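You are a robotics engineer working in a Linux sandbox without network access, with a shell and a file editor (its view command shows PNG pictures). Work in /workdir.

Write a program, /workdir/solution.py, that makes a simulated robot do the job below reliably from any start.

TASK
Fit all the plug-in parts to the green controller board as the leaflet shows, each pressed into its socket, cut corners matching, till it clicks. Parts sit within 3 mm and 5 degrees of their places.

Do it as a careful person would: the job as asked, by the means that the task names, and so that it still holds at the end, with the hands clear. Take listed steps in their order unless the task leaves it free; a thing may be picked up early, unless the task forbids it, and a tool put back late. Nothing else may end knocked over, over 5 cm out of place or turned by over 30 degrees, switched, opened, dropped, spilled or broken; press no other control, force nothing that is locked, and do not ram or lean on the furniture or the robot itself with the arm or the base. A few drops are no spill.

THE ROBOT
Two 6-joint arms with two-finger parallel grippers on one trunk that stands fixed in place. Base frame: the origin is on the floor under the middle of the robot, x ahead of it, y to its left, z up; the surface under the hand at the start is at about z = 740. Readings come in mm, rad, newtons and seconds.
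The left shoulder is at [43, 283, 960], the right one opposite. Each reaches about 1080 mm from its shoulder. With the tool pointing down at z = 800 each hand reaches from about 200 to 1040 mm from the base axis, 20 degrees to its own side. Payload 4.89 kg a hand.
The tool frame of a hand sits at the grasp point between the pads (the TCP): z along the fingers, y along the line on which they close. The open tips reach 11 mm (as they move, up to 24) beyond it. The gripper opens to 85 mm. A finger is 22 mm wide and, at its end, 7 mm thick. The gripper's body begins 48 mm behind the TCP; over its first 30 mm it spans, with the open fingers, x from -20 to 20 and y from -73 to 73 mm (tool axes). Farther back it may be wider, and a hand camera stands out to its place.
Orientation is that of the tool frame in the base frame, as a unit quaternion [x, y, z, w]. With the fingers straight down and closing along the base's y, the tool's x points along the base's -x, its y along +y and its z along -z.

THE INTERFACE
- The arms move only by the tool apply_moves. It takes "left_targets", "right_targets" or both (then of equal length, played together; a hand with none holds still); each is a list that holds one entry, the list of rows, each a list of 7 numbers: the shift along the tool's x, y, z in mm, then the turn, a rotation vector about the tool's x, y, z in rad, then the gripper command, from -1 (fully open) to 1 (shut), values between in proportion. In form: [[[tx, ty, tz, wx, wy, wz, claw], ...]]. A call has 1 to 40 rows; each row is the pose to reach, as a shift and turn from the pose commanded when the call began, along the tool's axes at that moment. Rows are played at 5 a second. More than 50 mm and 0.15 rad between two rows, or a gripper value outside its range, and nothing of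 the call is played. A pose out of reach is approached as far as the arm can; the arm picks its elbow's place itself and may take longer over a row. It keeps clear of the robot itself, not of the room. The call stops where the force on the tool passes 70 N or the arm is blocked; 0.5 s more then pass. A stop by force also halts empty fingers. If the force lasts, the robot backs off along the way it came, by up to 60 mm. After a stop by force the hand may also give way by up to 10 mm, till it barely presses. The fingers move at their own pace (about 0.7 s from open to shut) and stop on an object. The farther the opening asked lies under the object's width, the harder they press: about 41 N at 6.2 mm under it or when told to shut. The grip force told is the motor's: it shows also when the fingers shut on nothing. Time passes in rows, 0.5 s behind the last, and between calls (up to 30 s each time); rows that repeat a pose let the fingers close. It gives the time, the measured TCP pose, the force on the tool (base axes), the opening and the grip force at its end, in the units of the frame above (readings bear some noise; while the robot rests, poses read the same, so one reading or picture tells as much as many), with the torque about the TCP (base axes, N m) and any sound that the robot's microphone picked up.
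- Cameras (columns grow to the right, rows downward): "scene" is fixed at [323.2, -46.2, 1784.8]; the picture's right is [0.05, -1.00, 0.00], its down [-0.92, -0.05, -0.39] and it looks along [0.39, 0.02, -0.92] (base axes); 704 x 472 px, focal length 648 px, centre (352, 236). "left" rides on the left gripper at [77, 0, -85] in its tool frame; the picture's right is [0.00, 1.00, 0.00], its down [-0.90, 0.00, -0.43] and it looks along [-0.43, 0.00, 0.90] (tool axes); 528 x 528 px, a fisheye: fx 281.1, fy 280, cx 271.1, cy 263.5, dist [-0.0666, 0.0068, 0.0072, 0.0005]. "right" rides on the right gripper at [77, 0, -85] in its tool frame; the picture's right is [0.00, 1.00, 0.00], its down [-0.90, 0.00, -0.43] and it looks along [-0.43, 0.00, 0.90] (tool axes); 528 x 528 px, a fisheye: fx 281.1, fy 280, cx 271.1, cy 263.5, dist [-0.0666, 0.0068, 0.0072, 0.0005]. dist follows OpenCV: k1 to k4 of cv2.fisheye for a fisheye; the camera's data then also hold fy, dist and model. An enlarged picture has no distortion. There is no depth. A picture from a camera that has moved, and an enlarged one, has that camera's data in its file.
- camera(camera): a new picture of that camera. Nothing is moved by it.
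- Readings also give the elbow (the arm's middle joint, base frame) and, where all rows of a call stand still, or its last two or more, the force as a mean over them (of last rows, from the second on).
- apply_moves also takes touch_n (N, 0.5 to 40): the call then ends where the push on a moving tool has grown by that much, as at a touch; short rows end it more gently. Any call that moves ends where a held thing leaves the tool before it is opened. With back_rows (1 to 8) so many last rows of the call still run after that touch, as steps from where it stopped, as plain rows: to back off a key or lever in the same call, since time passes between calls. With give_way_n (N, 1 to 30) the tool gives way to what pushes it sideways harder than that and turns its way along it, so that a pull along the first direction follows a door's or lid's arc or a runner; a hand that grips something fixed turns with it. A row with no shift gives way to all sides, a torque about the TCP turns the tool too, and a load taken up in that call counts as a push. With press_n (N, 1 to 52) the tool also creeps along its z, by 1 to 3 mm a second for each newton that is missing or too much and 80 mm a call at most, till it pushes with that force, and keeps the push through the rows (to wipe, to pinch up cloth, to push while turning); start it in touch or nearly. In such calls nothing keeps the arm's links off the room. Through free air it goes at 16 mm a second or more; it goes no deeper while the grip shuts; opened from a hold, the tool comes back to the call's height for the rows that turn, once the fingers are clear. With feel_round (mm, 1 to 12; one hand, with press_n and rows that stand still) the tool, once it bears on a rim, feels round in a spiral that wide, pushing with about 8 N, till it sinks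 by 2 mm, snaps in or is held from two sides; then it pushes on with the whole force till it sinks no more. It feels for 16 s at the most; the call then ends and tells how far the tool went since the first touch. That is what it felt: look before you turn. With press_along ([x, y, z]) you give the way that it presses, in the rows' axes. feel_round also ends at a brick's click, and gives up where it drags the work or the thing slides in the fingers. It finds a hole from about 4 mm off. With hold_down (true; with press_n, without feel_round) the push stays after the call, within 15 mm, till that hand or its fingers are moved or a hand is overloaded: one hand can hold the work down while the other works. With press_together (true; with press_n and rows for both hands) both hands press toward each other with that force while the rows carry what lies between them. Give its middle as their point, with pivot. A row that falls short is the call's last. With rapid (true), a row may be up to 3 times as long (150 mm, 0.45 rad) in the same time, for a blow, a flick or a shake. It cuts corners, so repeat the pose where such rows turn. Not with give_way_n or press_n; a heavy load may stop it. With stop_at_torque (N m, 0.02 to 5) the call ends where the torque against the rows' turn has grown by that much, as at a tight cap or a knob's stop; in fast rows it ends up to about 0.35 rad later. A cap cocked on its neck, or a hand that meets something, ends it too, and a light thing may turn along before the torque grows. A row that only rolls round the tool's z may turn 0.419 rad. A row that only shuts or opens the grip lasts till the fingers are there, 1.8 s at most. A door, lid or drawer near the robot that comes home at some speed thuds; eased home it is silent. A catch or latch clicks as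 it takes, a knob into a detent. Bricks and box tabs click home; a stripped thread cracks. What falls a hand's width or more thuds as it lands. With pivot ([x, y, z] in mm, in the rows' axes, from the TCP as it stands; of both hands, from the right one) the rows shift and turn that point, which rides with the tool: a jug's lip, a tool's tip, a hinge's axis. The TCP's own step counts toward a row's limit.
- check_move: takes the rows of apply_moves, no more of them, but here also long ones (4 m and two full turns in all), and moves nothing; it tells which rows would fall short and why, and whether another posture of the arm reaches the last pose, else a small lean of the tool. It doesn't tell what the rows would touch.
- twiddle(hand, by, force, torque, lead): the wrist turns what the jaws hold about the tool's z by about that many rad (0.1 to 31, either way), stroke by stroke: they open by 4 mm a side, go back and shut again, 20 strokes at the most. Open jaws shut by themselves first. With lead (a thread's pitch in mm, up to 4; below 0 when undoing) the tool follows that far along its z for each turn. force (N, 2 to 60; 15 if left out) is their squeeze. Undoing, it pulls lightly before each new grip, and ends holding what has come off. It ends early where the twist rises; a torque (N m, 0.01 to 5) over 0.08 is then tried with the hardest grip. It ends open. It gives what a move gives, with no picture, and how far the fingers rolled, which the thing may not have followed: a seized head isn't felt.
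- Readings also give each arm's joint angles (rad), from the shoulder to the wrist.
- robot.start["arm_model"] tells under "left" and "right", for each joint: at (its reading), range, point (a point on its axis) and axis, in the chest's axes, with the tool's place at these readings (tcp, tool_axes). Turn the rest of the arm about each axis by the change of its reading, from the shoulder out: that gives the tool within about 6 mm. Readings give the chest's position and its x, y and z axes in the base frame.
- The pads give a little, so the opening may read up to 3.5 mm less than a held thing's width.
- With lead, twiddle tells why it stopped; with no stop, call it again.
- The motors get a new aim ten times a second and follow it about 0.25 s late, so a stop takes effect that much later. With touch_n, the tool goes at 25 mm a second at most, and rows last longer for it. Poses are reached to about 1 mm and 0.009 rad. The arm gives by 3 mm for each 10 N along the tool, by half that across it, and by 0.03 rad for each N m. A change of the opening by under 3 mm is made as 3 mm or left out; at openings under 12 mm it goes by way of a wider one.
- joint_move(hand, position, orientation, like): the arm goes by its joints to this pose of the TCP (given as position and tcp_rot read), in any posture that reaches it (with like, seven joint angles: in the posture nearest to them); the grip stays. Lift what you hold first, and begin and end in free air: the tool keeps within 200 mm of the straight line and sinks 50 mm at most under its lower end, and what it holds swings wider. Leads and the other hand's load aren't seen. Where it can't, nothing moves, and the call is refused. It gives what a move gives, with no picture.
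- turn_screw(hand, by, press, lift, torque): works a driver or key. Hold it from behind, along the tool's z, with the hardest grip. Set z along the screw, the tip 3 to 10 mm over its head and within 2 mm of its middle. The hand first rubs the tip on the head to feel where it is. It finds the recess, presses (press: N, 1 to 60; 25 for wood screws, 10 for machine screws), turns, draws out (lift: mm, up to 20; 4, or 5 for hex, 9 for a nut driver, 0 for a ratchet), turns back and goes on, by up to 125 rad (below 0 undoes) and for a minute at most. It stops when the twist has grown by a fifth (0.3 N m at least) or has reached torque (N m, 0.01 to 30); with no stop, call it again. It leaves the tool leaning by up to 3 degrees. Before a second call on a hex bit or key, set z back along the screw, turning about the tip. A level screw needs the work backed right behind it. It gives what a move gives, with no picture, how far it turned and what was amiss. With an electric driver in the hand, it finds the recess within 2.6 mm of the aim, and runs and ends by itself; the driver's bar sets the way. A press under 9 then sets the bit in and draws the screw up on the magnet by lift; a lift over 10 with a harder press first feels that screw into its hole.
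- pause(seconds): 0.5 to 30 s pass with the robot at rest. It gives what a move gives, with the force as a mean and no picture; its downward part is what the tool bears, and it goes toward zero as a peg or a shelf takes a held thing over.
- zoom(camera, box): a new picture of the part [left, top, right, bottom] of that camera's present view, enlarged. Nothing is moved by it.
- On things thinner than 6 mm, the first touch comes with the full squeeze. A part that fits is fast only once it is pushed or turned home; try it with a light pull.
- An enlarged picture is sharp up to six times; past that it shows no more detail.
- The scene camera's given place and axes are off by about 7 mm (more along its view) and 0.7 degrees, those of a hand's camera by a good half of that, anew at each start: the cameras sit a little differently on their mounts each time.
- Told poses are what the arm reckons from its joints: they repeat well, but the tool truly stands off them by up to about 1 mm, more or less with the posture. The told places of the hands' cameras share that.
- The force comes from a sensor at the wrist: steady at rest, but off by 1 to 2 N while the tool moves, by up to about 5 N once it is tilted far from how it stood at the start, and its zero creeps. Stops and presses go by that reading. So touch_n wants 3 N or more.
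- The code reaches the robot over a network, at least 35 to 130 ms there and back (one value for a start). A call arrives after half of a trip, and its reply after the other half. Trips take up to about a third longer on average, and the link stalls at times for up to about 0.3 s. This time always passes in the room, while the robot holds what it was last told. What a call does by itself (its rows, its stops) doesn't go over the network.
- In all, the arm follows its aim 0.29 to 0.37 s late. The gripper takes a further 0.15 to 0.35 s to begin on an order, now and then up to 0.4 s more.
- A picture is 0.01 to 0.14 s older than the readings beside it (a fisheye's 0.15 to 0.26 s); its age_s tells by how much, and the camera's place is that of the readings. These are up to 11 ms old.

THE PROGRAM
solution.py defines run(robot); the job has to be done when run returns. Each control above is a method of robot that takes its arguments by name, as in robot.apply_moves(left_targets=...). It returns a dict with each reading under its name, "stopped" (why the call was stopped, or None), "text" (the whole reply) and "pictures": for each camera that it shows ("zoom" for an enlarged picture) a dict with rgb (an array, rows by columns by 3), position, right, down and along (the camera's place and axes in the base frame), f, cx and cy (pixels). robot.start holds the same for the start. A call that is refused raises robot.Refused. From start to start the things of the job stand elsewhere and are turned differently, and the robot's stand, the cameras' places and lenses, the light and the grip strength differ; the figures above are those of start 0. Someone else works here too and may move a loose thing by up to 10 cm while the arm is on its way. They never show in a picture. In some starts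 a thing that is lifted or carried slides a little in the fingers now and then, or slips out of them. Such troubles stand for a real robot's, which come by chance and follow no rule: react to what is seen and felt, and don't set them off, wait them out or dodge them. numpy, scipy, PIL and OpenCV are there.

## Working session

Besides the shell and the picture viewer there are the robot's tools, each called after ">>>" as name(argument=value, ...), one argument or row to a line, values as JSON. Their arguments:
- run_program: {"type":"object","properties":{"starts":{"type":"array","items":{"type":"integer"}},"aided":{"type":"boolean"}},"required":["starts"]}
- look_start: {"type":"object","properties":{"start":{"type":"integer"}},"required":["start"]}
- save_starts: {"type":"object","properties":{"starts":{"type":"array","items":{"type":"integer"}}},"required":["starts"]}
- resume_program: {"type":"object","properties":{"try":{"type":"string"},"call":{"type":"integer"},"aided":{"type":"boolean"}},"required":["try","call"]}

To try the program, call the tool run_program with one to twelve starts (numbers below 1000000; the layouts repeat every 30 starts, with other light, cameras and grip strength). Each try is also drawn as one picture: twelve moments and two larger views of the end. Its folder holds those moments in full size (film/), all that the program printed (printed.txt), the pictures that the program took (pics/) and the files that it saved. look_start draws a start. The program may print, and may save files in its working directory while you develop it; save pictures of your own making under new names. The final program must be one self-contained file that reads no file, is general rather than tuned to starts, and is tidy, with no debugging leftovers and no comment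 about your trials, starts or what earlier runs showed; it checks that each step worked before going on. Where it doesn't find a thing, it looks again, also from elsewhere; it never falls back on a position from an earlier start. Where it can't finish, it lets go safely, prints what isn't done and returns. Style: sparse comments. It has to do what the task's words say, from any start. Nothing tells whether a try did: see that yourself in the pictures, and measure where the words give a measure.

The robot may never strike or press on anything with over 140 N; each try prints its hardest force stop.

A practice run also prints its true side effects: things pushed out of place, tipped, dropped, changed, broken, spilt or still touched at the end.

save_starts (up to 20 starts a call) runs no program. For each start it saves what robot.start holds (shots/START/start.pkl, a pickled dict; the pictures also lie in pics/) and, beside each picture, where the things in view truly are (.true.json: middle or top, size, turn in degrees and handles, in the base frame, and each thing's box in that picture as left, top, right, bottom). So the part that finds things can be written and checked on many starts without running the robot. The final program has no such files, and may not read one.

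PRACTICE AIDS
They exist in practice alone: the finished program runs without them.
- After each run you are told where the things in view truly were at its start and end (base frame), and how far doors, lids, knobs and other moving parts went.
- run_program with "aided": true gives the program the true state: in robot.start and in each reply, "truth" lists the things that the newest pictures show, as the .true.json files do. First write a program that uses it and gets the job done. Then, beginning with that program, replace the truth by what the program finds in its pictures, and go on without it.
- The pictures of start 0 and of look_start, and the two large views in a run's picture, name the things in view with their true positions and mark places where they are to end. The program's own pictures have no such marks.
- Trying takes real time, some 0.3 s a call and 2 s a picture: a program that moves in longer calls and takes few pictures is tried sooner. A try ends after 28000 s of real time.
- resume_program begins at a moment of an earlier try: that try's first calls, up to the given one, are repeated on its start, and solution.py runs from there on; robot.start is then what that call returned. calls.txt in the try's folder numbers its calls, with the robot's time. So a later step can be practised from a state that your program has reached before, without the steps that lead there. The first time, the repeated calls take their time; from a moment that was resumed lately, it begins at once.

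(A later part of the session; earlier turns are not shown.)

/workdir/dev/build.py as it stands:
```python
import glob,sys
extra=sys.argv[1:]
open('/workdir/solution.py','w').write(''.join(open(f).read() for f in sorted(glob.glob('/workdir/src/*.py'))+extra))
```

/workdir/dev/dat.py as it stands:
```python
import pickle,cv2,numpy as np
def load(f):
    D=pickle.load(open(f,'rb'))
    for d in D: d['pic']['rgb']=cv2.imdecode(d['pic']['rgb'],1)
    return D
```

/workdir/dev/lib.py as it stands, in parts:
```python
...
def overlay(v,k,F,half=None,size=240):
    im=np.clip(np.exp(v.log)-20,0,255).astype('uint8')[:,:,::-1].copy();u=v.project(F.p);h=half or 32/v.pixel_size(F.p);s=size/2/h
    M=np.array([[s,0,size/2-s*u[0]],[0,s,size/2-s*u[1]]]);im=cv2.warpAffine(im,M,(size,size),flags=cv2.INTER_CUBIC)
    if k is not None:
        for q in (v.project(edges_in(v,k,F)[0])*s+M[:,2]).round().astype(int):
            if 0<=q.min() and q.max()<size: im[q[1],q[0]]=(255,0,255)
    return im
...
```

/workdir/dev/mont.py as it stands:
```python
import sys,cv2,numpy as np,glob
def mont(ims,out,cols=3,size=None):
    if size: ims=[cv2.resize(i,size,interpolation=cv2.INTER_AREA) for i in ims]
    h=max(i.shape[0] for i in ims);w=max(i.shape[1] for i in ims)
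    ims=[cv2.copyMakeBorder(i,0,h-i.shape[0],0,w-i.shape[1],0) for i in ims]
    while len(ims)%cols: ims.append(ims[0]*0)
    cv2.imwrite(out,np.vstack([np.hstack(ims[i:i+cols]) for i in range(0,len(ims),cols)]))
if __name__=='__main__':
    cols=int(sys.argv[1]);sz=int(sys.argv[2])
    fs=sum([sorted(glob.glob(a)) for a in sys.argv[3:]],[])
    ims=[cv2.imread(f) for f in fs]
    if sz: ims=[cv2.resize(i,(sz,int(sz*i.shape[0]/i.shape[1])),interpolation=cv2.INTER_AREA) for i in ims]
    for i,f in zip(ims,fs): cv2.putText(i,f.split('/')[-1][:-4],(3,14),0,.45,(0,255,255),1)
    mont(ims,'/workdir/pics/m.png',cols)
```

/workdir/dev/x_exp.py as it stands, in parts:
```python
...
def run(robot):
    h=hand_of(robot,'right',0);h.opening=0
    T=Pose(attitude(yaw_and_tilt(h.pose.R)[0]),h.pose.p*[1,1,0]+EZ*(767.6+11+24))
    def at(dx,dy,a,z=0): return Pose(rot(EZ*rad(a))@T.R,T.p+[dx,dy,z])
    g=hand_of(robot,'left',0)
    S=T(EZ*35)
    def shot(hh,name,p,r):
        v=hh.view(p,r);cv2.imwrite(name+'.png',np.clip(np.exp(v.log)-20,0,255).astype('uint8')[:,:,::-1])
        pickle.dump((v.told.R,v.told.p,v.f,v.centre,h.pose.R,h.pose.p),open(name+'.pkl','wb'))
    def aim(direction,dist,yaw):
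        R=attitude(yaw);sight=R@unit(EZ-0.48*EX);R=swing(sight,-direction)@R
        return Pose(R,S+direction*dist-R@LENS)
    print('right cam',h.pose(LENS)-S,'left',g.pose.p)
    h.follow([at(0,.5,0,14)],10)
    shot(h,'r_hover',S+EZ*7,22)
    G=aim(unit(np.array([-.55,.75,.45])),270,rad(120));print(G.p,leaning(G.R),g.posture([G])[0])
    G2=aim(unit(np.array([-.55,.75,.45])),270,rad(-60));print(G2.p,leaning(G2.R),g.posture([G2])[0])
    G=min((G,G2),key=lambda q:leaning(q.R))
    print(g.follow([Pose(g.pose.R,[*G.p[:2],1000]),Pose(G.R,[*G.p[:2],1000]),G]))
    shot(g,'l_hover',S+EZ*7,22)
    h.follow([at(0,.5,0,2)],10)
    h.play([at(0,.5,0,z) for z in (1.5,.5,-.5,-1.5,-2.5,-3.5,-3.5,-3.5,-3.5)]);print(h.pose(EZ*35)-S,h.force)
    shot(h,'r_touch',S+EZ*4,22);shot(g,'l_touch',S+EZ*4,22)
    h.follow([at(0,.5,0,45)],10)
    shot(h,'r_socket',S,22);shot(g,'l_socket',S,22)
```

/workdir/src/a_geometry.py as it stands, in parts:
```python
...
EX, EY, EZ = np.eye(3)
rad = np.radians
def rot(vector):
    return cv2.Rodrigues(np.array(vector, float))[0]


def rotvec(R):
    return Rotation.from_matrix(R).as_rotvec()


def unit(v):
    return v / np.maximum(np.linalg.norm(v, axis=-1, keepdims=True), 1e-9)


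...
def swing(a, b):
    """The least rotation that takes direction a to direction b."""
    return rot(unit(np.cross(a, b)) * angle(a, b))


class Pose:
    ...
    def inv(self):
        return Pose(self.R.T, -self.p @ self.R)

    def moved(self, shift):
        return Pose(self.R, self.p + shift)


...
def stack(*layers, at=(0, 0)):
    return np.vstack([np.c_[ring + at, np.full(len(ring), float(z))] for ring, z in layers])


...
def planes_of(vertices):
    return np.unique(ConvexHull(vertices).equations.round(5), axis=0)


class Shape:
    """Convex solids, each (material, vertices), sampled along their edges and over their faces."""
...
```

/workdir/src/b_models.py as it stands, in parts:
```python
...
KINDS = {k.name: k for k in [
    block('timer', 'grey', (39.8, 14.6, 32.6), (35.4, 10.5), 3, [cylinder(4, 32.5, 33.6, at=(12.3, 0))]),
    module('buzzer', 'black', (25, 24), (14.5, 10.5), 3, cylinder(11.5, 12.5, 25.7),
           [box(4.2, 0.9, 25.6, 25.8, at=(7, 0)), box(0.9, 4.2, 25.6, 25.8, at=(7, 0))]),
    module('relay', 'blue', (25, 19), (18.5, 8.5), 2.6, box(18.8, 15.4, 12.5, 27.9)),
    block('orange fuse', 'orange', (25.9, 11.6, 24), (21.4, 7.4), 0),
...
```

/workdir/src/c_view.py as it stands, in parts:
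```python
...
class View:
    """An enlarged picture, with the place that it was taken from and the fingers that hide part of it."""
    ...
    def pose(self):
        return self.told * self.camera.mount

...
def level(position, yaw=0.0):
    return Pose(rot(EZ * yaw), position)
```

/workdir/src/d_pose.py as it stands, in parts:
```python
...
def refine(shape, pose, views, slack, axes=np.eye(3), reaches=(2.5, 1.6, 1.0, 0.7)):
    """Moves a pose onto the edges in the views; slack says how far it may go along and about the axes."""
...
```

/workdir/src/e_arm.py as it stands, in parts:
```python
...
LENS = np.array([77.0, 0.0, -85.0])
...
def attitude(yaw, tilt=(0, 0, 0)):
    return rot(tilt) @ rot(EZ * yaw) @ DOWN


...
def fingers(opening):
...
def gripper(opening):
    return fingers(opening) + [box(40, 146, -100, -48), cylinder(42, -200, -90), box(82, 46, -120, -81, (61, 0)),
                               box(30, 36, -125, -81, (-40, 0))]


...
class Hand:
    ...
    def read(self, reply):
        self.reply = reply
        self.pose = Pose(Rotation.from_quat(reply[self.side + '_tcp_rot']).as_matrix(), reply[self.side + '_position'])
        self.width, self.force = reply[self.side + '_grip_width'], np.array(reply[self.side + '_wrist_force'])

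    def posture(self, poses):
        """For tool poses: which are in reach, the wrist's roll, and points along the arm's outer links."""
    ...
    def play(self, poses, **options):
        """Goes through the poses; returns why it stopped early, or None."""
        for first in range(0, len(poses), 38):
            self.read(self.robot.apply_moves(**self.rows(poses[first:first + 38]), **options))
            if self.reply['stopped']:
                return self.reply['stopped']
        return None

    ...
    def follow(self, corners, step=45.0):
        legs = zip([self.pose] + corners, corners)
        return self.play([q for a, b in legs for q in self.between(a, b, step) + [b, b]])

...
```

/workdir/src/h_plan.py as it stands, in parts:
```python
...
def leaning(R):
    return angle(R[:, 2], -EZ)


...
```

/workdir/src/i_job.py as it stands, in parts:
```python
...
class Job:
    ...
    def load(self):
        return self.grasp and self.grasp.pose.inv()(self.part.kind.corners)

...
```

```bash
cd /workdir; cat > dev/t11.py <<'EOF'
from lib import *
D='/workdir/runs/020_start0/'
class C: pass
M={'l':Pose(rot(rad([-.2,-.1,0])),[1.6,-3.2,-2.8]),'r':Pose(rot(rad([-.3,-.1,.2])),[-.2,4.3,3.3])}
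def V(n):
    R,p,f,c,hR,hp=pickle.load(open(D+n+'.pkl','rb'));cam=C();cam.mount=M[n[0]];cam.cast=np.zeros(2)
    v=View(dict(right=R[:,0],down=R[:,1],along=R[:,2],position=p,f=f,cx=c[0],cy=c[1],rgb=cv2.imread(D+n+'.png')[:,:,::-1]),cam,[planes_of(Pose(hR,hp)(s)) for s in fingers(14.6)])
    v.hand=Pose(hR,hp);return v
k=KINDS['timer'];sock=Shape([('black',stack((k.rim,-7.3),(k.rim,0)))])
S0=level([710.3,98.3,767.6],-np.pi/2)
out=[]
for side in 'lr':
    v=V(side+'_socket');v.screens=v.screens+[planes_of(level(v.hand(EZ*18.7),-np.pi/2)(k.corners))]
    S,_=refine(sock,S0,[v],(3,3,.05,.001,.001,.05),reaches=(2.5,1.6,1,.7,.5,.4))
    print(side,'socket',S.p,np.degrees(rotvec(S.R@S0.R.T)));out.append(overlay(v,sock,S,None,500))
    for n in('hover','touch'):
        v=V(side+'_'+n);G=level(v.hand(EZ*18.4),-np.pi/2)
        P,_=refine(k,G,[v],(2,2,1,.05,.05,.05),reaches=(2.5,1.6,1,.7,.5,.4))
        print(side,n,'foot-socket',P(k.foot)-S.p,np.degrees(rotvec(P.R@S.R.T)),'in hand',(v.hand.inv()*P).p)
        out.append(overlay(v,k,P,None,500))
cv2.imwrite('/tmp/m.png',np.vstack([np.hstack(out[:3]),np.hstack(out[3:])]))
EOF
cd dev; export OMP_NUM_THREADS=1 OPENBLAS_NUM_THREADS=1; python3 t11.py
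```

```text
l socket [709.65  97.69 767.6 ] [-0.   0.   0.9]
l hover foot-socket [ 0.15  0.8  14.3 ] [ 1.94  1.08 -0.35] in hand [-0.76 -1.18 18.82]
l touch foot-socket [-0.52  2.18 -0.29] [1.88 0.43 0.45] in hand [-0.24 -1.22 18.49]
r socket [710.58  97.62 767.6 ] [ 0.   -0.   -0.81]
r hover foot-socket [ 0.22  1.02 15.11] [-0.14 -0.    1.11] in hand [-0.01 -0.5  17.99]
r touch foot-socket [0.15 2.43 0.01] [ 0.75 -0.45  2.31] in hand [ 0.26  0.14 18.19]
```

View /tmp/m.png

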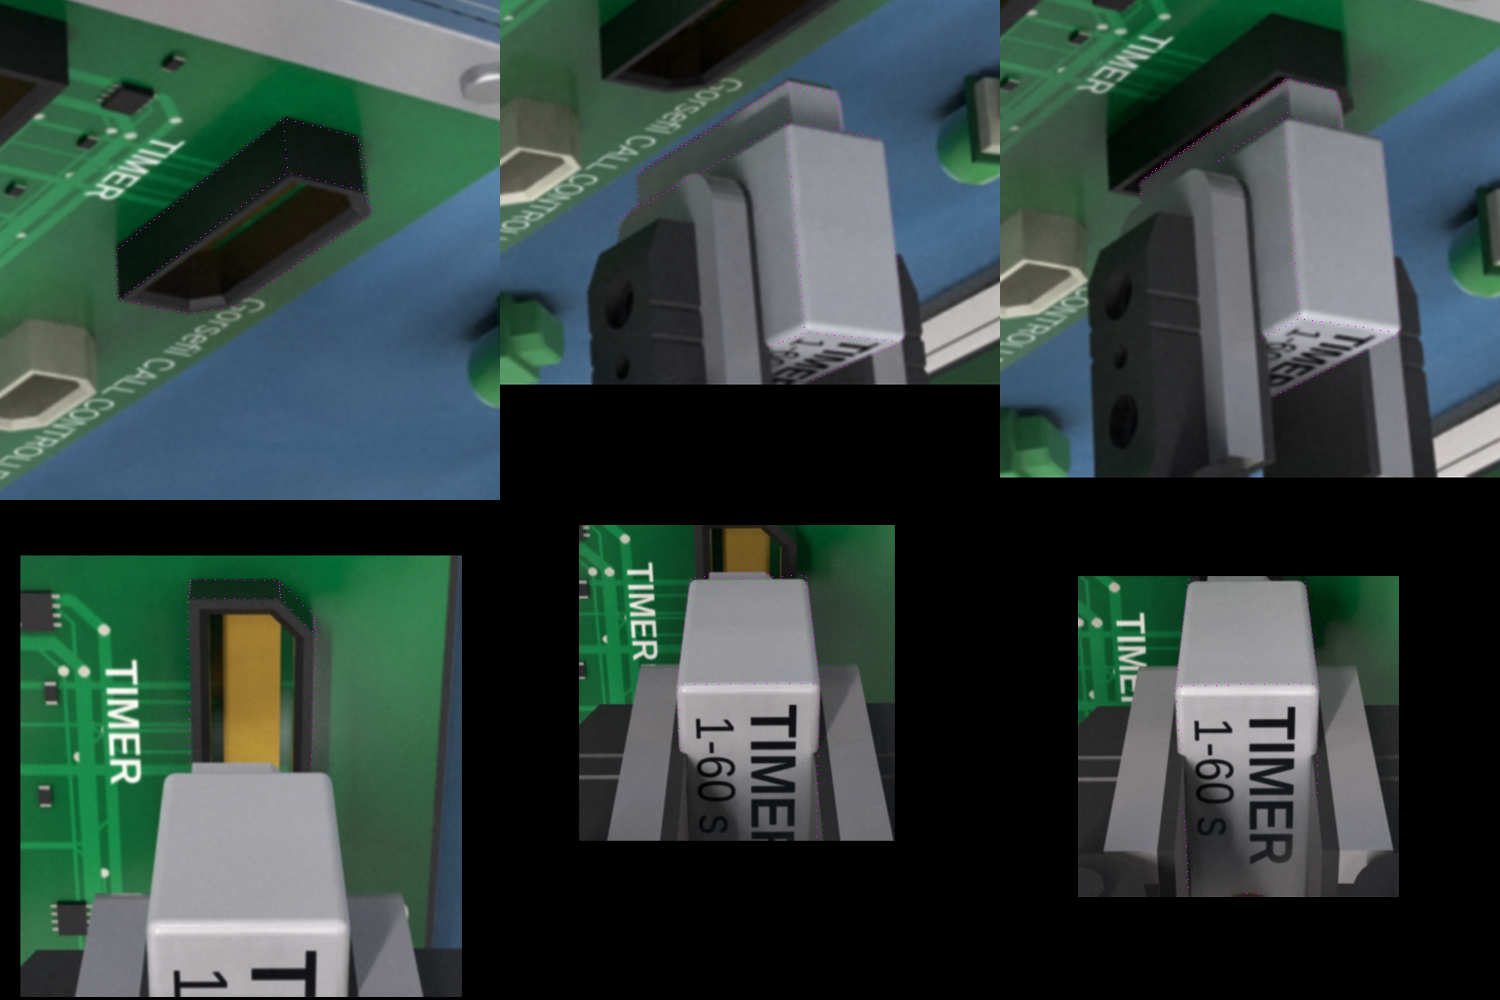

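```bash
cd /workdir; python3 - <<'EOF'
s=open('dev/x_exp.py').read()
a=s.index("    print('right cam'")
s=s[:a]+'''    h.follow([at(0,0,0,8)],10)
    G=min((aim(unit(np.array([-.93,.0,.33])),250,rad(y)) for y in (0,180)),key=lambda q:leaning(q.R))
    print(G.p,leaning(G.R),g.posture([G])[0],min(G(s)[:,2].min() for s in gripper(85)))
    print(g.follow([Pose(g.pose.R,[*G.p[:2],1000]),Pose(G.R,[*G.p[:2],1000]),G]))
    shot(g,'s0',S+EZ*2,24)
    for i,(x,y) in enumerate([(0,-1.6),(0,-1),(0,-.4),(0,.2),(-.8,-.4),(-.8,-1),(.6,-.4)]):
        h.follow([at(x,y,0,2)],10);a=h.pose(EZ*35)-S
        h.play([at(x,y,0,z) for z in (1.5,.5,-.5,-1.5,-2.5,-3.5,-4.5,-5.5,-6.5,-7.5,-7.5,-7.5,-7.5,-7.5,-7.5)])
        print(x,y,a,h.pose(EZ*35)-S,np.degrees(rotvec(h.pose.R@T.R.T)),h.force,h.reply['right_moment'],h.reply.get('heard'))
        shot(g,'s%d'%(i+1),S+EZ*2,24)
        h.play([h.pose.moved(h.force*[.13,.13,.26])]*2)
        h.follow([h.pose.moved(EZ*5)],3)
        print('   free',h.force,h.reply['right_moment'])
'''
open('dev/x_exp.py','w').write(s)
EOF
python3 dev/build.py dev/x_exp.py
cd dev; python3 - <<'EOF'
from lib import *
S=np.array([710,98,767.6])
direction=unit(np.array([-.93,0,.33]))
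for yaw in (0,180):
    R=attitude(rad(yaw));sight=R@unit(EZ-0.48*EX);R=swing(sight,-direction)@R
    P=Pose(R,S+direction*250-R@LENS);print(P.p,np.degrees(leaning(R)),min(P(s)[:,2].min() for s in gripper(85)),max(P(s)[:,0].max() for s in gripper(85)))
EOF
```

```text
[588.93  98.   845.19] 44.82233923756633 829.5846996596795 604.5317035976489
[567.1   98.   783.68] 96.1043508861769 715.6973350727565 579.2759556490823
```

>>> resume_program(
  try="014_start0",
  call=299,
)

```text
start 0: the program ran to its end; ended at 558 s after 38 calls; force stops 0; side effects: ctl timer is still touched; picture: runs/021_start0/film.png
truly, at the start (base frame, mm): grey timer module middle [713.0, -333.0, 752.0], turned 10.0 degrees; blue relay board middle [724.0, -433.0, 749.0], turned 115.0 degrees; blue relay board middle [485.0, 153.0, 749.0], turned -9.0 degrees; blue relay board middle [802.0, 235.0, 749.0], turned -24.0 degrees; black buzzer board middle [800.0, 190.0, 753.0], turned -1.0 degrees; orange fuse carrier middle [793.0, 129.0, 746.0], turned -155.0 degrees; red fuse carrier middle [503.0, -91.0, 746.0], turned -6.0 degrees; red lamp board middle [632.0, 385.0, 748.0], turned 22.0 degrees; yellow lamp board middle [929.0, -189.0, 748.0], turned 28.0 degrees; green lamp board middle [828.0, 417.0, 748.0], turned 129.0 degrees; green lamp board middle [803.0, 50.0, 748.0], turned 10.0 degrees; red lamp board middle [575.0, -199.0, 748.0], turned 86.0 degrees; yellow lamp board middle [664.0, 266.0, 755.0], turned 155.0 degrees; white coding block middle [682.0, -266.0, 753.0], turned -79.0 degrees; orange terminal block middle [532.0, 323.0, 747.0], turned -109.0 degrees; grey terminal block middle [499.0, -225.0, 747.0], turned -69.0 degrees
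truly, at the end (base frame, mm): grey timer module middle [710.0, 97.0, 785.0], turned -90.0 degrees; blue relay board middle [724.0, -433.0, 749.0], turned 115.0 degrees; blue relay board middle [485.0, 153.0, 749.0], turned -9.0 degrees; blue relay board middle [802.0, 235.0, 749.0], turned -24.0 degrees; black buzzer board middle [710.0, -86.0, 774.0], turned -90.0 degrees; orange fuse carrier middle [793.0, 129.0, 746.0], turned -155.0 degrees; red fuse carrier middle [503.0, -91.0, 746.0], turned -6.0 degrees; yellow lamp board middle [929.0, -189.0, 748.0], turned 28.0 degrees; green lamp board middle [828.0, 417.0, 748.0], turned 129.0 degrees; green lamp board middle [803.0, 50.0, 748.0], turned 10.0 degrees; red lamp board middle [575.0, -199.0, 748.0], turned 86.0 degrees; yellow lamp board middle [664.0, 266.0, 755.0], turned 155.0 degrees; white coding block middle [682.0, -266.0, 753.0], turned -79.0 degrees; orange terminal block middle [532.0, 323.0, 747.0], turned -109.0 degrees; grey terminal block middle [499.0, -225.0, 747.0], turned -69.0 degrees; green terminal block middle [780.0, -96.0, 747.0], turned -42.0 degrees
[589.23  98.7  845.19] 0.7822973981413773 [ True] 829.5846996596795
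stopped in row 11 (left hand): the arm was blocked (arm near the other arm); the commanded pose is now the measured one
0 -1.6 [-0.55 -1.65  1.7 ] [ 0.2 -1.6 -0.5] [-0.49 -0.32 -0.32] [-2.5 -1.7 12.4] [-0.06, 0.07, 0.01] None
   free [-0.3 -0.6  0.1] [0.08, -0.05, -0.01]
0 -1 [ 0.2 -1.3  1.6] [ 0.1 -0.6 -1. ] [-0.32 -0.32  0.16] [-0.7 -1.6 11.5] [0.09, -0.19, 0.01] None
   free [2.6 0.3 0.6] [0.1, -0.17, -0.01]
0 -0.4 [-1.05  0.55  1.5 ] [ 0.2 -0.4 -1. ] [ 0.16 -0.16  0.16] [-3.6 -1.8 12.2] [-0.03, 0.01, -0.02] None
   free [-0.4 -0.1  0.6] [-0.03, -0.04, -0.04]
0 0.2 [-0.  -0.6  1.7] [ 0.15  0.65 -0.6 ] [ 0.41  0.08 -0.32] [-0.1 -1.5 11.3] [0.0, -0.05, 0.02] None
   free [ 2.5  0.4 -0.2] [0.02, -0.19, -0.01]
-0.8 -0.4 [-0.9 -1.   2.9] [ 0.3 -0.  -1.2] [ 0.32 -0.16 -0.24] [-0.3 -2.3 12.6] [0.01, -0.02, 0.0] None
   free [ 3.  -0.5 -0.5] [0.08, -0.11, -0.03]
-0.8 -1 [-2.  -1.5  2.4] [-0.  -1.  -1.1] [ 0.16 -0.49 -0.32] [-0.4 -1.8 13. ] [-0.03, -0.1, 0.01] None
   free [ 2.5 -0.5 -0.2] [0.08, -0.2, -0.02]
0.6 -0.4 [-0.65 -0.15  2.2 ] [ 0.  -0.4 -1.5] [0.   0.   0.16] [-6.4 -2.5 13.7] [0.0, 0.18, -0.02] None
   free [-0.2 -1.4  0.7] [0.02, 0.01, -0.02]
```

```bash
cd /workdir; D=$(ls -d runs/* | tail -1); python3 - <<EOF
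import cv2,numpy as np
def c(i):
    im=cv2.imread('$D/s%d.png'%i)[::-1,::-1];im=(255*(im/255.)**.6).astype('uint8')[165:355,70:460]
    return cv2.resize(im,None,fx=2,fy=2,interpolation=cv2.INTER_CUBIC)
cv2.imwrite('/tmp/m.png',np.vstack([np.hstack([c(i),c(i+1)]) for i in(0,2,4,6)]))
EOF
```

```text
(no output)
```

View /tmp/m.png

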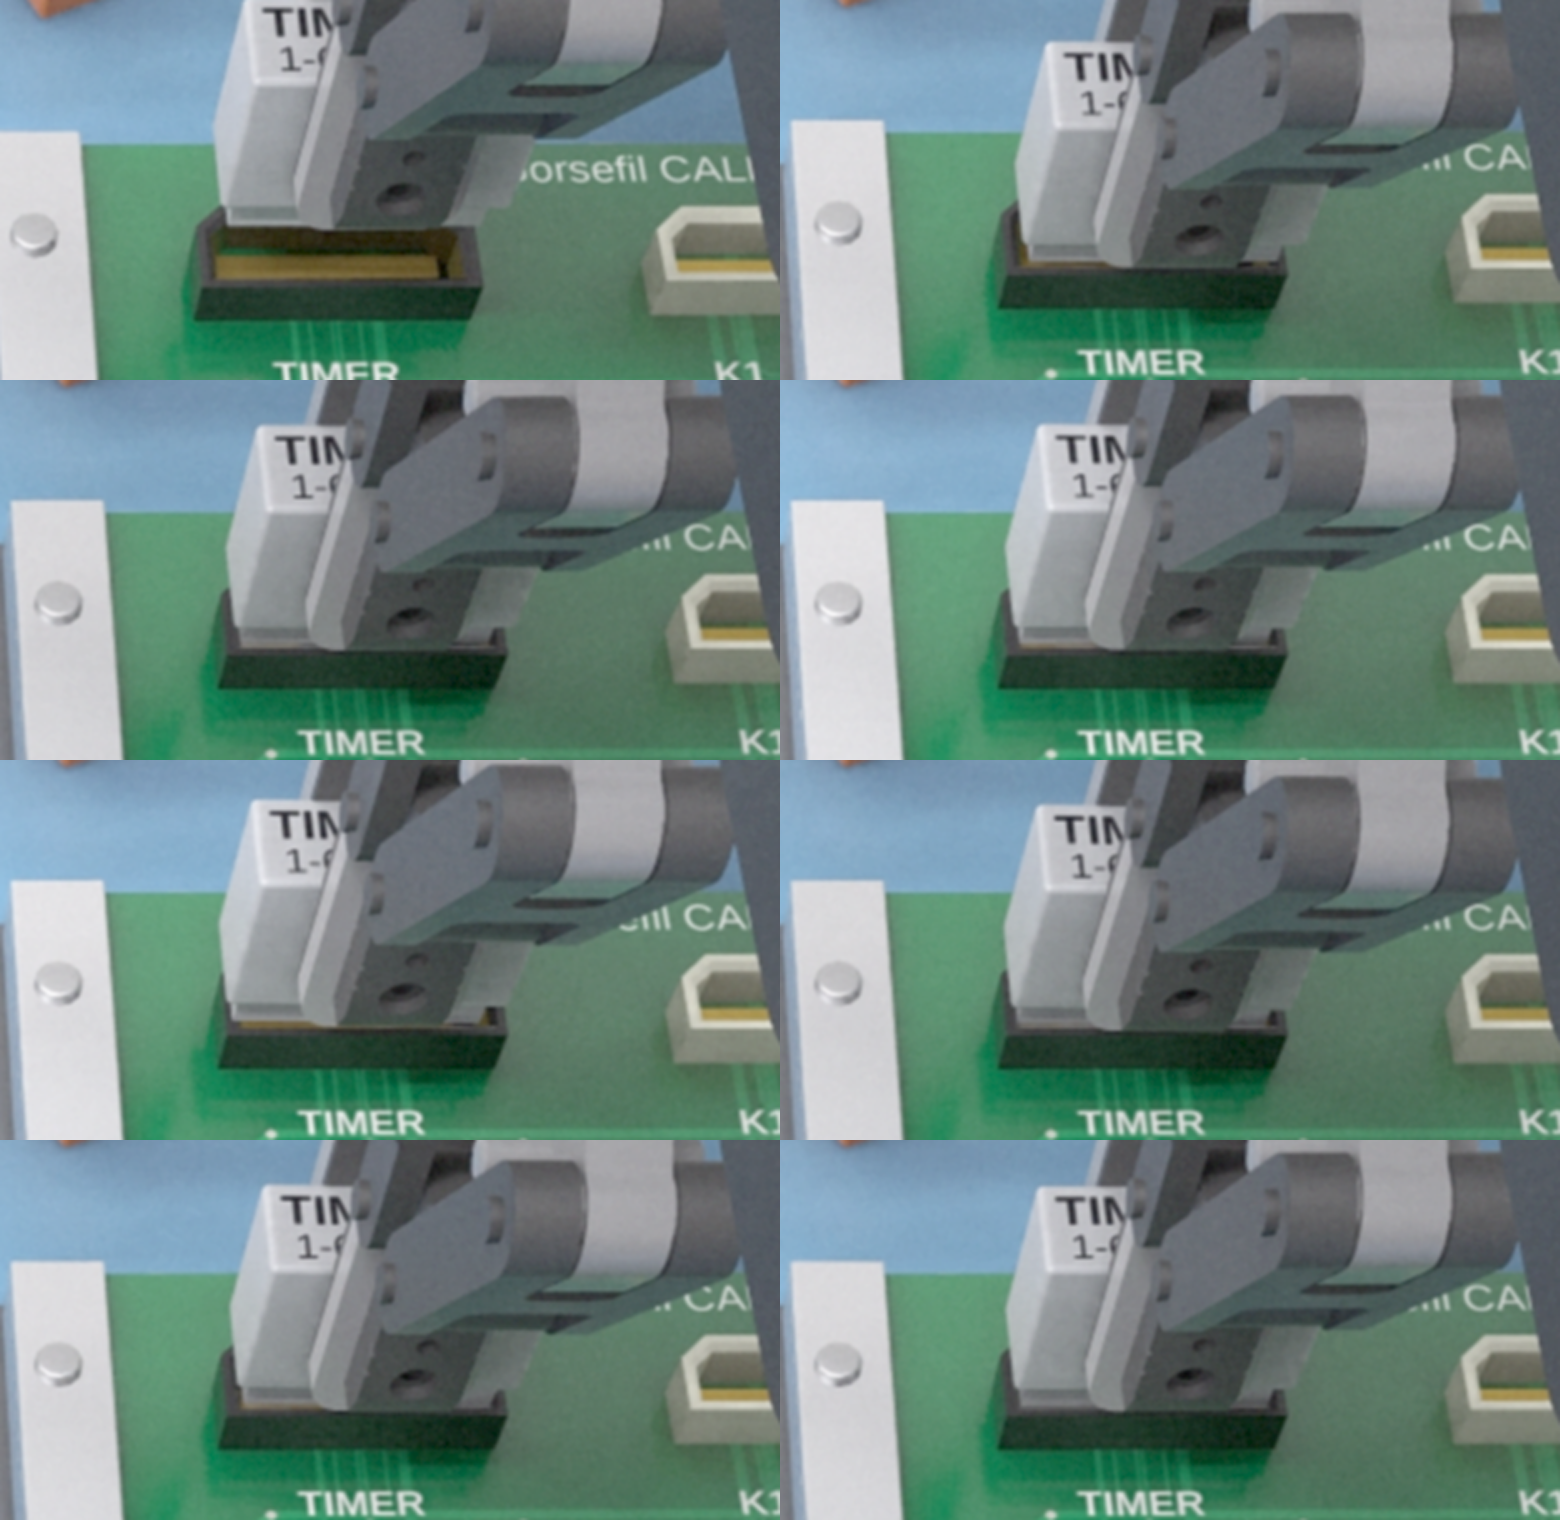

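```bash
cd /workdir; python3 - <<'EOF'
s=open('dev/x_exp.py').read()
a=s.index("    g=hand_of")
s=s[:a]+'''    S=T(EZ*35)
    h.follow([at(0,0,0,8)],10)
    for x,y,a in [(0,-.6,a) for a in (-3,-2.4,-1.8,-1.2,-.6,0,.6,1.2,1.8,2.4,3)]*2:
        h.follow([at(x,y,a,2)],10)
        h.play([at(x,y,a,z) for z in (1.5,.5,-.5,-1.5,-2.5,-3.5,-4.5,-5.5,-6.5,-6.5,-6.5,-6.5,-6.5)])
        print('%4.1f'%a,h.pose(EZ*35)-S,np.degrees(rotvec(h.pose.R@T.R.T)),h.force,h.reply['right_moment'],h.reply.get('heard') or '')
        if h.reply.get('heard'): break
        h.play([h.pose.moved(h.force*[.13,.13,.26])]*2)
        h.follow([h.pose.moved(EZ*(T.p[2]+2-h.pose.p[2]))],2)
'''
open('dev/x_exp.py','w').write(s)
EOF
python3 dev/build.py dev/x_exp.py
```

```text
(no output)
```

>>> resume_program(
  try="014_start0",
  call=299,
)

```text
start 0: the program ran to its end; ended at 664 s after 89 calls; force stops 0; side effects: ctl timer is still touched; picture: runs/022_start0/film.png
truly, at the start (base frame, mm): grey timer module middle [713.0, -333.0, 752.0], turned 10.0 degrees; blue relay board middle [724.0, -433.0, 749.0], turned 115.0 degrees; blue relay board middle [485.0, 153.0, 749.0], turned -9.0 degrees; blue relay board middle [802.0, 235.0, 749.0], turned -24.0 degrees; black buzzer board middle [800.0, 190.0, 753.0], turned -1.0 degrees; orange fuse carrier middle [793.0, 129.0, 746.0], turned -155.0 degrees; red fuse carrier middle [503.0, -91.0, 746.0], turned -6.0 degrees; red lamp board middle [632.0, 385.0, 748.0], turned 22.0 degrees; yellow lamp board middle [929.0, -189.0, 748.0], turned 28.0 degrees; green lamp board middle [828.0, 417.0, 748.0], turned 129.0 degrees; green lamp board middle [803.0, 50.0, 748.0], turned 10.0 degrees; red lamp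 board middle [575.0, -199.0, 748.0], turned 86.0 degrees; yellow lamp board middle [664.0, 266.0, 755.0], turned 155.0 degrees; white coding block middle [682.0, -266.0, 753.0], turned -79.0 degrees; orange terminal block middle [532.0, 323.0, 747.0], turned -109.0 degrees; grey terminal block middle [499.0, -225.0, 747.0], turned -69.0 degrees
truly, at the end (base frame, mm): grey timer module middle [710.0, 99.0, 784.0], turned -87.0 degrees; blue relay board middle [724.0, -433.0, 749.0], turned 115.0 degrees; blue relay board middle [485.0, 153.0, 749.0], turned -9.0 degrees; blue relay board middle [802.0, 235.0, 749.0], turned -24.0 degrees; black buzzer board middle [710.0, -86.0, 774.0], turned -90.0 degrees; orange fuse carrier middle [793.0, 129.0, 746.0], turned -155.0 degrees; red fuse carrier middle [503.0, -91.0, 746.0], turned -6.0 degrees; red lamp board middle [632.0, 385.0, 748.0], turned 22.0 degrees; yellow lamp board middle [929.0, -189.0, 748.0], turned 28.0 degrees; green lamp board middle [828.0, 417.0, 748.0], turned 129.0 degrees; green lamp board middle [803.0, 50.0, 748.0], turned 10.0 degrees; red lamp board middle [575.0, -199.0, 748.0], turned 86.0 degrees; yellow lamp board middle [664.0, 266.0, 755.0], turned 155.0 degrees; white coding block middle [682.0, -266.0, 753.0], turned -79.0 degrees; orange terminal block middle [532.0, 323.0, 747.0], turned -109.0 degrees; grey terminal block middle [499.0, -225.0, 747.0], turned -69.0 degrees
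-3.0 [ 0.2  -0.01 -0.5 ] [ 0.16 -0.32 -2.75] [-3.3  0.  12.5] [0.04, -0.02, 0.01] 
-2.4 [ 0.35 -0.15 -0.9 ] [-0.08 -0.41 -2.11] [-2.8  0.6 10. ] [0.02, -0.07, 0.0] 
-1.8 [ 0.25 -0.75 -0.9 ] [-0.08 -0.41 -1.78] [-3.  -1.9 10.6] [-0.02, 0.01, 0.0] 
-1.2 [ 0.05 -0.55 -1.  ] [-0.08 -0.41 -1.3 ] [-2.7 -2.2  9.9] [0.06, 0.05, -0.01] 
-0.6 [ 0.05 -0.95 -1.1 ] [ 0.41 -0.24 -0.65] [-0.1 -1.3 10.5] [-0.03, -0.14, -0.01] 
 0.0 [ 0.35 -0.05 -1.  ] [ 0.24 -0.4   0.  ] [-0.4 -1.8  9.9] [0.07, -0.23, -0.01] 
 0.6 [ 0.3  0.  -0.9] [-0.32  0.16  0.49] [-2.6 -1.8  9.8] [0.01, 0.04, -0.01] 
 1.2 [ 0.2 -0.5 -1. ] [-0.    0.16  1.46] [-2.3 -2.2 10.5] [0.03, -0.05, -0.01] 
 1.8 [ 0.25 -1.14 -1.  ] [-0.57 -0.41  1.94] [-3.2 -2.1 10.5] [0.01, 0.05, 0.0] 
 2.4 [ 0.2 -0.7 -1.1] [-0.    0.16  2.27] [-2.9 -2.4 10.5] [0.08, -0.05, -0.02] 
 3.0 [ 0.25 -0.55 -0.9 ] [-0.08 -0.24  3.08] [-4.1 -2.1 13.4] [0.0, -0.07, -0.08] 
-3.0 [ 0.09 -1.21 -0.8 ] [-0.16 -0.49 -2.75] [ 0.4 -1.7 11.4] [0.01, -0.03, 0.04] 
-2.4 [ 0.4 -0.8 -0.9] [-0.16 -0.16 -2.27] [-3.7 -1.4 12.5] [-0.09, -0.01, 0.01] 
-1.8 [ 0.3 -0.7 -1. ] [-0.16 -0.32 -1.78] [-2.7 -2.3 11.1] [0.05, -0.04, -0.01] 
-1.2 [ 0.05 -0.35 -1.1 ] [-0.08 -0.24 -1.3 ] [-3.4 -2.4 10.9] [0.06, -0.06, -0.02] 
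-0.6 [ 0.35 -0.65 -1.  ] [-0.08 -0.24 -0.81] [-2.6 -1.6 10.2] [-0.06, 0.06, -0.03] 
 0.0 [-0.  -0.2 -0.9] [0.16 0.   0.24] [-2.6  1.   9.7] [0.01, 0.05, -0.01] 
 0.6 [ 0.1 -0.2 -1.2] [ 0.   -0.49  0.73] [-3.  -1.9 11.1] [0.01, 0.04, -0.01] 
 1.2 [ 0.1 -0.1 -0.8] [ 0.   -0.16  1.3 ] [-2.4 -1.4  8.9] [-0.01, -0.01, -0.02] 
 1.8 [ 0.2 -0.1 -1. ] [0.16 0.32 1.78] [-3.  -1.9 10. ] [0.03, -0.04, -0.01] 
 2.4 [ 0.2 -0.2 -0.9] [-0.16 -0.    2.27] [ 1.3 -1.5  9.3] [0.06, -0.03, 0.0] 
 3.0 [ 0.14  0.16 -0.9 ] [ 0.24 -0.4   3.24] [-3.6 -2.  11.7] [-0.06, -0.01, -0.05]
```

```bash
cd /workdir; python3 - <<'EOF'
s=open('dev/x_exp.py').read()
a=s.index("    for x,y,a in")
s=s[:a]+'''    for x,y,a in [(0,-.6,0),(-.6,-.6,0),(0,-.6,1),(0,-.6,-1),(-1.2,-1,0)]:
        h.follow([at(x,y,a,2)],10)
        h.play([at(x,y,a,z) for z in (1.5,.5,-.5,-1.5,-2.5,-3.5,-3.5)]);print(x,y,a)
        for f in (16,24,32,40,48):
            h.play([h.pose]*6,press_n=f,hold_down=True)
            print('  ',f,h.pose(EZ*35)-S,np.degrees(rotvec(h.pose.R@T.R.T)),h.force,h.reply['right_moment'],h.reply.get('heard') or '')
            if h.pose.p[2]<T.p[2]-3.5: break
        snap=h.reply.get('heard')
        for _ in range(3):
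            if np.linalg.norm(h.force)>4: h.play([h.pose.moved(h.force*[.13,.13,.26])]*2)
        if snap: break
        h.follow([h.pose.moved(EZ*(T.p[2]+2-h.pose.p[2]))],2)
'''
open('dev/x_exp.py','w').write(s)
EOF
python3 dev/build.py dev/x_exp.py
```

```text
(no output)
```

>>> resume_program(
  try="014_start0",
  call=299,
)

```text
start 0: the program ran to its end; ended at 516 s after 11 calls; force stops 0; side effects: ctl timer is still touched; picture: runs/023_start0/film.png
truly, at the start (base frame, mm): grey timer module middle [713.0, -333.0, 752.0], turned 10.0 degrees; blue relay board middle [724.0, -433.0, 749.0], turned 115.0 degrees; blue relay board middle [485.0, 153.0, 749.0], turned -9.0 degrees; blue relay board middle [802.0, 235.0, 749.0], turned -24.0 degrees; black buzzer board middle [800.0, 190.0, 753.0], turned -1.0 degrees; orange fuse carrier middle [793.0, 129.0, 746.0], turned -155.0 degrees; red fuse carrier middle [503.0, -91.0, 746.0], turned -6.0 degrees; red lamp board middle [632.0, 385.0, 748.0], turned 22.0 degrees; yellow lamp board middle [929.0, -189.0, 748.0], turned 28.0 degrees; green lamp board middle [828.0, 417.0, 748.0], turned 129.0 degrees; green lamp board middle [803.0, 50.0, 748.0], turned 10.0 degrees; red lamp board middle [575.0, -199.0, 748.0], turned 86.0 degrees; yellow lamp board middle [664.0, 266.0, 755.0], turned 155.0 degrees; white coding block middle [682.0, -266.0, 753.0], turned -79.0 degrees; orange terminal block middle [532.0, 323.0, 747.0], turned -109.0 degrees; grey terminal block middle [499.0, -225.0, 747.0], turned -69.0 degrees
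truly, at the end (base frame, mm): grey timer module middle [710.0, 98.0, 778.0], turned -90.0 degrees; blue relay board middle [724.0, -433.0, 749.0], turned 115.0 degrees; blue relay board middle [485.0, 153.0, 749.0], turned -9.0 degrees; blue relay board middle [802.0, 235.0, 749.0], turned -24.0 degrees; black buzzer board middle [710.0, -86.0, 774.0], turned -90.0 degrees; orange fuse carrier middle [793.0, 129.0, 746.0], turned -155.0 degrees; red fuse carrier middle [503.0, -91.0, 746.0], turned -6.0 degrees; red lamp board middle [632.0, 385.0, 748.0], turned 22.0 degrees; yellow lamp board middle [929.0, -189.0, 748.0], turned 28.0 degrees; green lamp board middle [828.0, 417.0, 748.0], turned 129.0 degrees; green lamp board middle [803.0, 50.0, 748.0], turned 10.0 degrees; red lamp board middle [575.0, -199.0, 748.0], turned 86.0 degrees; yellow lamp board middle [664.0, 266.0, 755.0], turned 155.0 degrees; white coding block middle [682.0, -266.0, 753.0], turned -79.0 degrees; orange terminal block middle [532.0, 323.0, 747.0], turned -109.0 degrees; grey terminal block middle [499.0, -225.0, 747.0], turned -69.0 degrees
0 -0.6 0
   16 [-0.  -0.  -1.3] [ 0.16 -0.32 -0.32] [-4.5 -3.3 15.9] [0.05, 0.03, 0.0] 
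   24 [ 0.05  0.05 -1.4 ] [ 0.41 -0.24 -0.32] [-6.4 -5.2 23.5] [0.09, 0.13, 0.04] 
   32 [ 0.15 -0.05 -1.5 ] [ 0.57 -0.24 -0.32] [-8.2 -7.  31.2] [0.18, 0.23, 0.06] 
   40 [ 0.3 -0.6 -2.6] [ 0.65 -0.49 -0.16] [-11.1  -9.7  39.7] [0.26, 0.2, 0.06] 
   48 [ 0.3 -0.3 -8.6] [ 0.16 -0.16 -0.16] [-12.4  -9.3  48.2] [-0.01, 0.29, 0.04] snap
```

```bash
cd /workdir; grep -E "RECOVER" runs/014_start0/log.txt | cut -c1-110 | awk '{k=$5 $6 $7 $8 $9; if(c[k]++<3) print}'; echo; awk '$1>3775 && $1<3990' runs/014_start0/log.txt | grep -v "feel False" | cut -c1-150 | head -50
```

```text
 560.6 #325 p80 RECOVER the timer doesn't go in fit e0.56 c0.18 best e0.74 c0.66
 632.1 #372 p85 RECOVER no free way for the arm fit e0.51 c0.18 best e0.74 c0.66
 658.4 #401 p88 RECOVER no free way for the arm fit e0.76 c0.49 best e0.74 c0.66
1174.2 #739 p150 RECOVER no free way for the arm fit e0.66 c0.14 best e0.78 c0.70
1863.1 #1224 p230 RECOVER the arm fell short fit e0.59 c0.51 best e0.71 c0.65
1950.7 #1277 p237 RECOVER the red fuse doesn't go in fit e0.55 c0.30 best e0.70 c0.58
2069.1 #1356 p244 RECOVER the arm fell short fit e0.52 c0.33 best e0.70 c0.58
2089.3 #1368 p247 RECOVER the fingers met something fit e0.51 c0.48 best e0.57 c0.66
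2154.4 #1407 p251 RECOVER the arm fell short fit e0.54 c0.45 best e0.63 c0.63
2161.4 #1414 p253 RECOVER the red fuse is not where it was seen fit e0.36 c0.31 best e0.36 c0.31
2362.6 #1527 p276 RECOVER the red fuse doesn't go in fit e0.59 c0.48 best e0.75 c0.64
2989.7 #3125 p355 RECOVER the orange fuse doesn't go in fit e0.58 c0.33 best e0.73 c0.63
3077.3 #3185 p362 RECOVER the orange fuse doesn't go in fit e0.56 c0.32 best e0.73 c0.63
3713.3 #3651 p426 RECOVER the red lamp has shifted in the fingers fit e0.48 c0.40 best e0.76 c0.62
3792.4 #3701 p437 RECOVER the red lamp is not as expected fit e0.21 c-1.20 best e0.75 c0.63
3799.4 #3707 p439 RECOVER the red lamp is not where it was seen fit e0.25 c-1.20 best e0.24 c-1.20

3775.5 #3689 p434   seated True e0.70 c0.26 [ 0.1 -0.1 -0.2] err [0.1 0.4 0. ] tilt 0/0
3775.5 #3689 p434 ===== RED 2
3785.0 #3697 p436 examine red lamp [632.6 383.9 747.9] up [ 0.   1.  -0.1] e0.75 c0.63 2 moved [-0.   0.3 -0. ]  err [ 0.6 -1.1 -0.1] tilt 94/94
3785.0 #3698 p436 plan left stand [632.6 383.9 747.9] w17.0 f8 gap10 lean39 dn cpu 0.1
3792.4 #3701 p437 RECOVER the red lamp is not as expected fit e0.21 c-1.20 best e0.75 c0.63
3799.4 #3707 p439 RECOVER the red lamp is not where it was seen fit e0.25 c-1.20 best e0.24 c-1.20
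3805.9 #3716 p442 search cpu 1 lack []
3810.9 #3720 p443    check: left hand would fall short: row 9, 10, 11, 12 (row 9: joint 6 at its end (1 is at the shoulder); short by 6.0 mm and 2.147
3810.9 #3721 p443    check: left hand would fall short: row 10, 11, 12, 13, 14 (row 10: joint 6 at its end (1 is at the shoulder); short by 6.0 mm and
3810.9 #3722 p443    check: left hand would fall short: row 11, 12, 13, 14, 15, 16, 17 (row 11: joint 6 at its end (1 is at the shoulder); short by 7.
3810.9 #3723 p443    check: left hand would fall short: row 13, 14, 15, 16, 17, 18, 19, 20 (row 13: joint 6 at its end (1 is at the shoulder); short b
3810.9 #3724 p443    check: left hand would fall short: row 11, 12, 13, 14, 15, 16, 17, 18 (row 11: joint 6 at its end (1 is at the shoulder); short b
3810.9 #3725 p443    check: left hand would fall short: row 13, 14, 15, 16, 17, 18 (row 13: joint 6 at its end (1 is at the shoulder); short by 1.0 mm
3810.9 #3726 p443    check: left hand would fall short: row 13, 14, 15, 16, 17, 18, 19 (row 13: joint 6 at its end (1 is at the shoulder); short by 1.
3810.9 #3727 p443    check: left hand would fall short: row 12, 13, 14, 15, 16, 17 (row 12: joint 6 at its end (1 is at the shoulder); short by 2.0 mm
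3810.9 #3728 p443    check: left hand would fall short: row 13, 14, 15, 16, 17, 18, 19 (row 13: joint 6 at its end (1 is at the shoulder); short by 2.
3810.9 #3729 p443    check: left hand would fall short: row 14, 15, 16, 17, 18, 19, 20, 21, 22 (row 14: joint 6 at its end (1 is at the shoulder); sho
3810.9 #3730 p443    check: left hand would fall short: row 12, 13, 14, 15, 16, 17 (row 12: joint 6 at its end (1 is at the shoulder); short by 1.0 mm
3810.9 #3731 p443    check: left hand would fall short: row 12, 13, 14, 15, 16, 17, 18 (row 12: joint 6 at its end (1 is at the shoulder); short by 1.
3810.9 #3732 p443    check: left hand would fall short: row 13, 14, 15, 16, 17, 18, 19, 20 (row 13: joint 6 at its end (1 is at the shoulder); short b
3810.9 #3733 p443    check: left hand would fall short: row 15, 16, 17, 18, 19, 20, 21, 22, 23 (row 15: joint 6 at its end (1 is at the shoulder); sho
3810.9 #3734 p443    check: left hand would fall short: row 13, 14, 15, 16, 17, 18, 19, 20, 21 (row 13: joint 6 at its end (1 is at the shoulder); sho
3815.8 #3737 p444 examine red lamp [550.8 380.9 747.9] up [ 0.   1.  -0.1] e0.76 c0.64 2 moved [-0.2  0.3 -0. ]  err [-0.2 -1.1 -0.1] tilt 94/94
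3815.8 #3738 p444 plan left shift [550.8 380.9 747.9] w17.0 f16 gap10 lean24 up cpu 1.2
3823.6 #3741 p445   last e0.77 c0.65 [ 0.4 -0.5 -0. ] err [ 0.2 -1.6 -0.1] tilt 94/93
3832.6 #3745 p445   took w16.8
3832.6 #3746 p446   hold e0.75 c0.67 [-0.3 -0.2  0.3] [-0.  -0.1  0.3] err [ 0.5 -1.8 -0.7] tilt 93/93 cpu 0.4
3832.6 #3747 p446    check: left hand would fall short: row 13, 14 (row 13: joint 6 at its end (1 is at the shoulder); short by 1.0 mm and 0.82 rad; a
3832.6 #3748 p446    check: left hand would fall short: row 10, 11, 12 (row 10: joint 6 at its end (1 is at the shoulder); short by 3.0 mm and 0.96 ra
3832.6 #3749 p446    check: left hand would fall short: row 11, 12, 13, 14 (row 11: joint 6 at its end (1 is at the shoulder); short by 2.0 mm and 0.8
3832.6 #3750 p446    check: left hand would fall short: row 13, 14, 15, 16, 17, 18 (row 13: joint 6 at its end (1 is at the shoulder); short by 3.0 mm
3832.6 #3751 p446    check: left hand would fall short: row 11, 12, 13, 14, 15, 16 (row 11: joint 6 at its end (1 is at the shoulder); short by 4.0 mm
3832.6 #3752 p446    check: left hand would fall short: row 13, 14, 15 (row 13: joint 6 at its end (1 is at the shoulder); short by 1.0 mm and 0.803 r
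3832.6 #3753 p446    check: left hand would fall short: row 14, 15, 16, 17 (row 14: joint 6 at its end (1 is at the shoulder); short by 1.0 mm and 0.8
3832.6 #3754 p446    check: left hand would fall short: row 15, 16, 17, 18, 19, 20 (row 15: joint 6 at its end (1 is at the shoulder); short by 2.0 mm
3832.6 #3755 p446    check: left hand would fall short: row 12, 13, 14, 15, 16, 17 (row 12: joint 6 at its end (1 is at the shoulder); short by 1.0 mm
3832.6 #3756 p446    check: left hand would fall short: row 14, 15, 16, 17, 18, 19, 20 (row 14: joint 6 at its end (1 is at the shoulder); short by 1.
3832.6 #3757 p446    check: left hand would fall short: row 14, 15 (row 14: joint 6 at its end (1 is at the shoulder); short by 1.0 mm and 0.716 rad; 
3832.6 #3758 p446    check: left hand would fall short: row 15, 16, 17 (row 15: joint 6 at its end (1 is at the shoulder); short by 1.0 mm and 0.716 r
3832.6 #3759 p446    check: left hand would fall short: row 16, 17, 18, 19, 20 (row 16: joint 6 at its end (1 is at the shoulder); short by 1.0 mm and
3832.6 #3760 p446    check: left hand would fall short: row 13, 14, 15, 16, 17 (row 13: joint 6 at its end (1 is at the shoulder); short by 1.0 mm and
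3832.6 #3761 p446    check: left hand would fall short: row 15, 16, 17, 18, 19, 20 (row 15: joint 6 at its end (1 is at the shoulder); short by 1.0 mm
3832.6 #3762 p446    check: left hand would fall short: row 13 (row 13: joint 6 at its end (1 is at the shoulder); short by 1.0 mm and 0.82 rad; anoth
3832.6 #3763 p446    check: left hand would fall short: row 10, 11 (row 10: joint 6 at its end (1 is at the shoulder); short by 3.0 mm and 0.82 rad; a
3832.6 #3764 p446    check: left hand would fall short: row 12, 13, 14 (row 12: joint 6 at its end (1 is at the shoulder); short by 2.0 mm and 0.82 ra
3832.6 #3765 p446    check: left hand would fall short: row 13, 14, 15, 16, 17 (row 13: joint 6 at its end (1 is at the shoulder); short by 3.0 mm and
3832.6 #3766 p446    check: left hand would fall short: row 12, 13, 14, 15, 16 (row 12: joint 6 at its end (1 is at the shoulder); short by 4.0 mm and
3832.6 #3767 p446    check: left hand would fall short: row 13, 14, 15 (row 13: joint 6 at its end (1 is at the shoulder); short by 2.0 mm and 1.082 r
3832.6 #3768 p446    check: left hand would fall short: row 13, 14, 15, 16 (row 13: joint 6 at its end (1 is at the shoulder); short by 2.0 mm and 1.0
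3832.6 #3769 p446    check: left hand would fall short: row 15, 16, 17, 18, 19 (row 15: joint 6 at its end (1 is at the shoulder); short by 1.0 mm and
```

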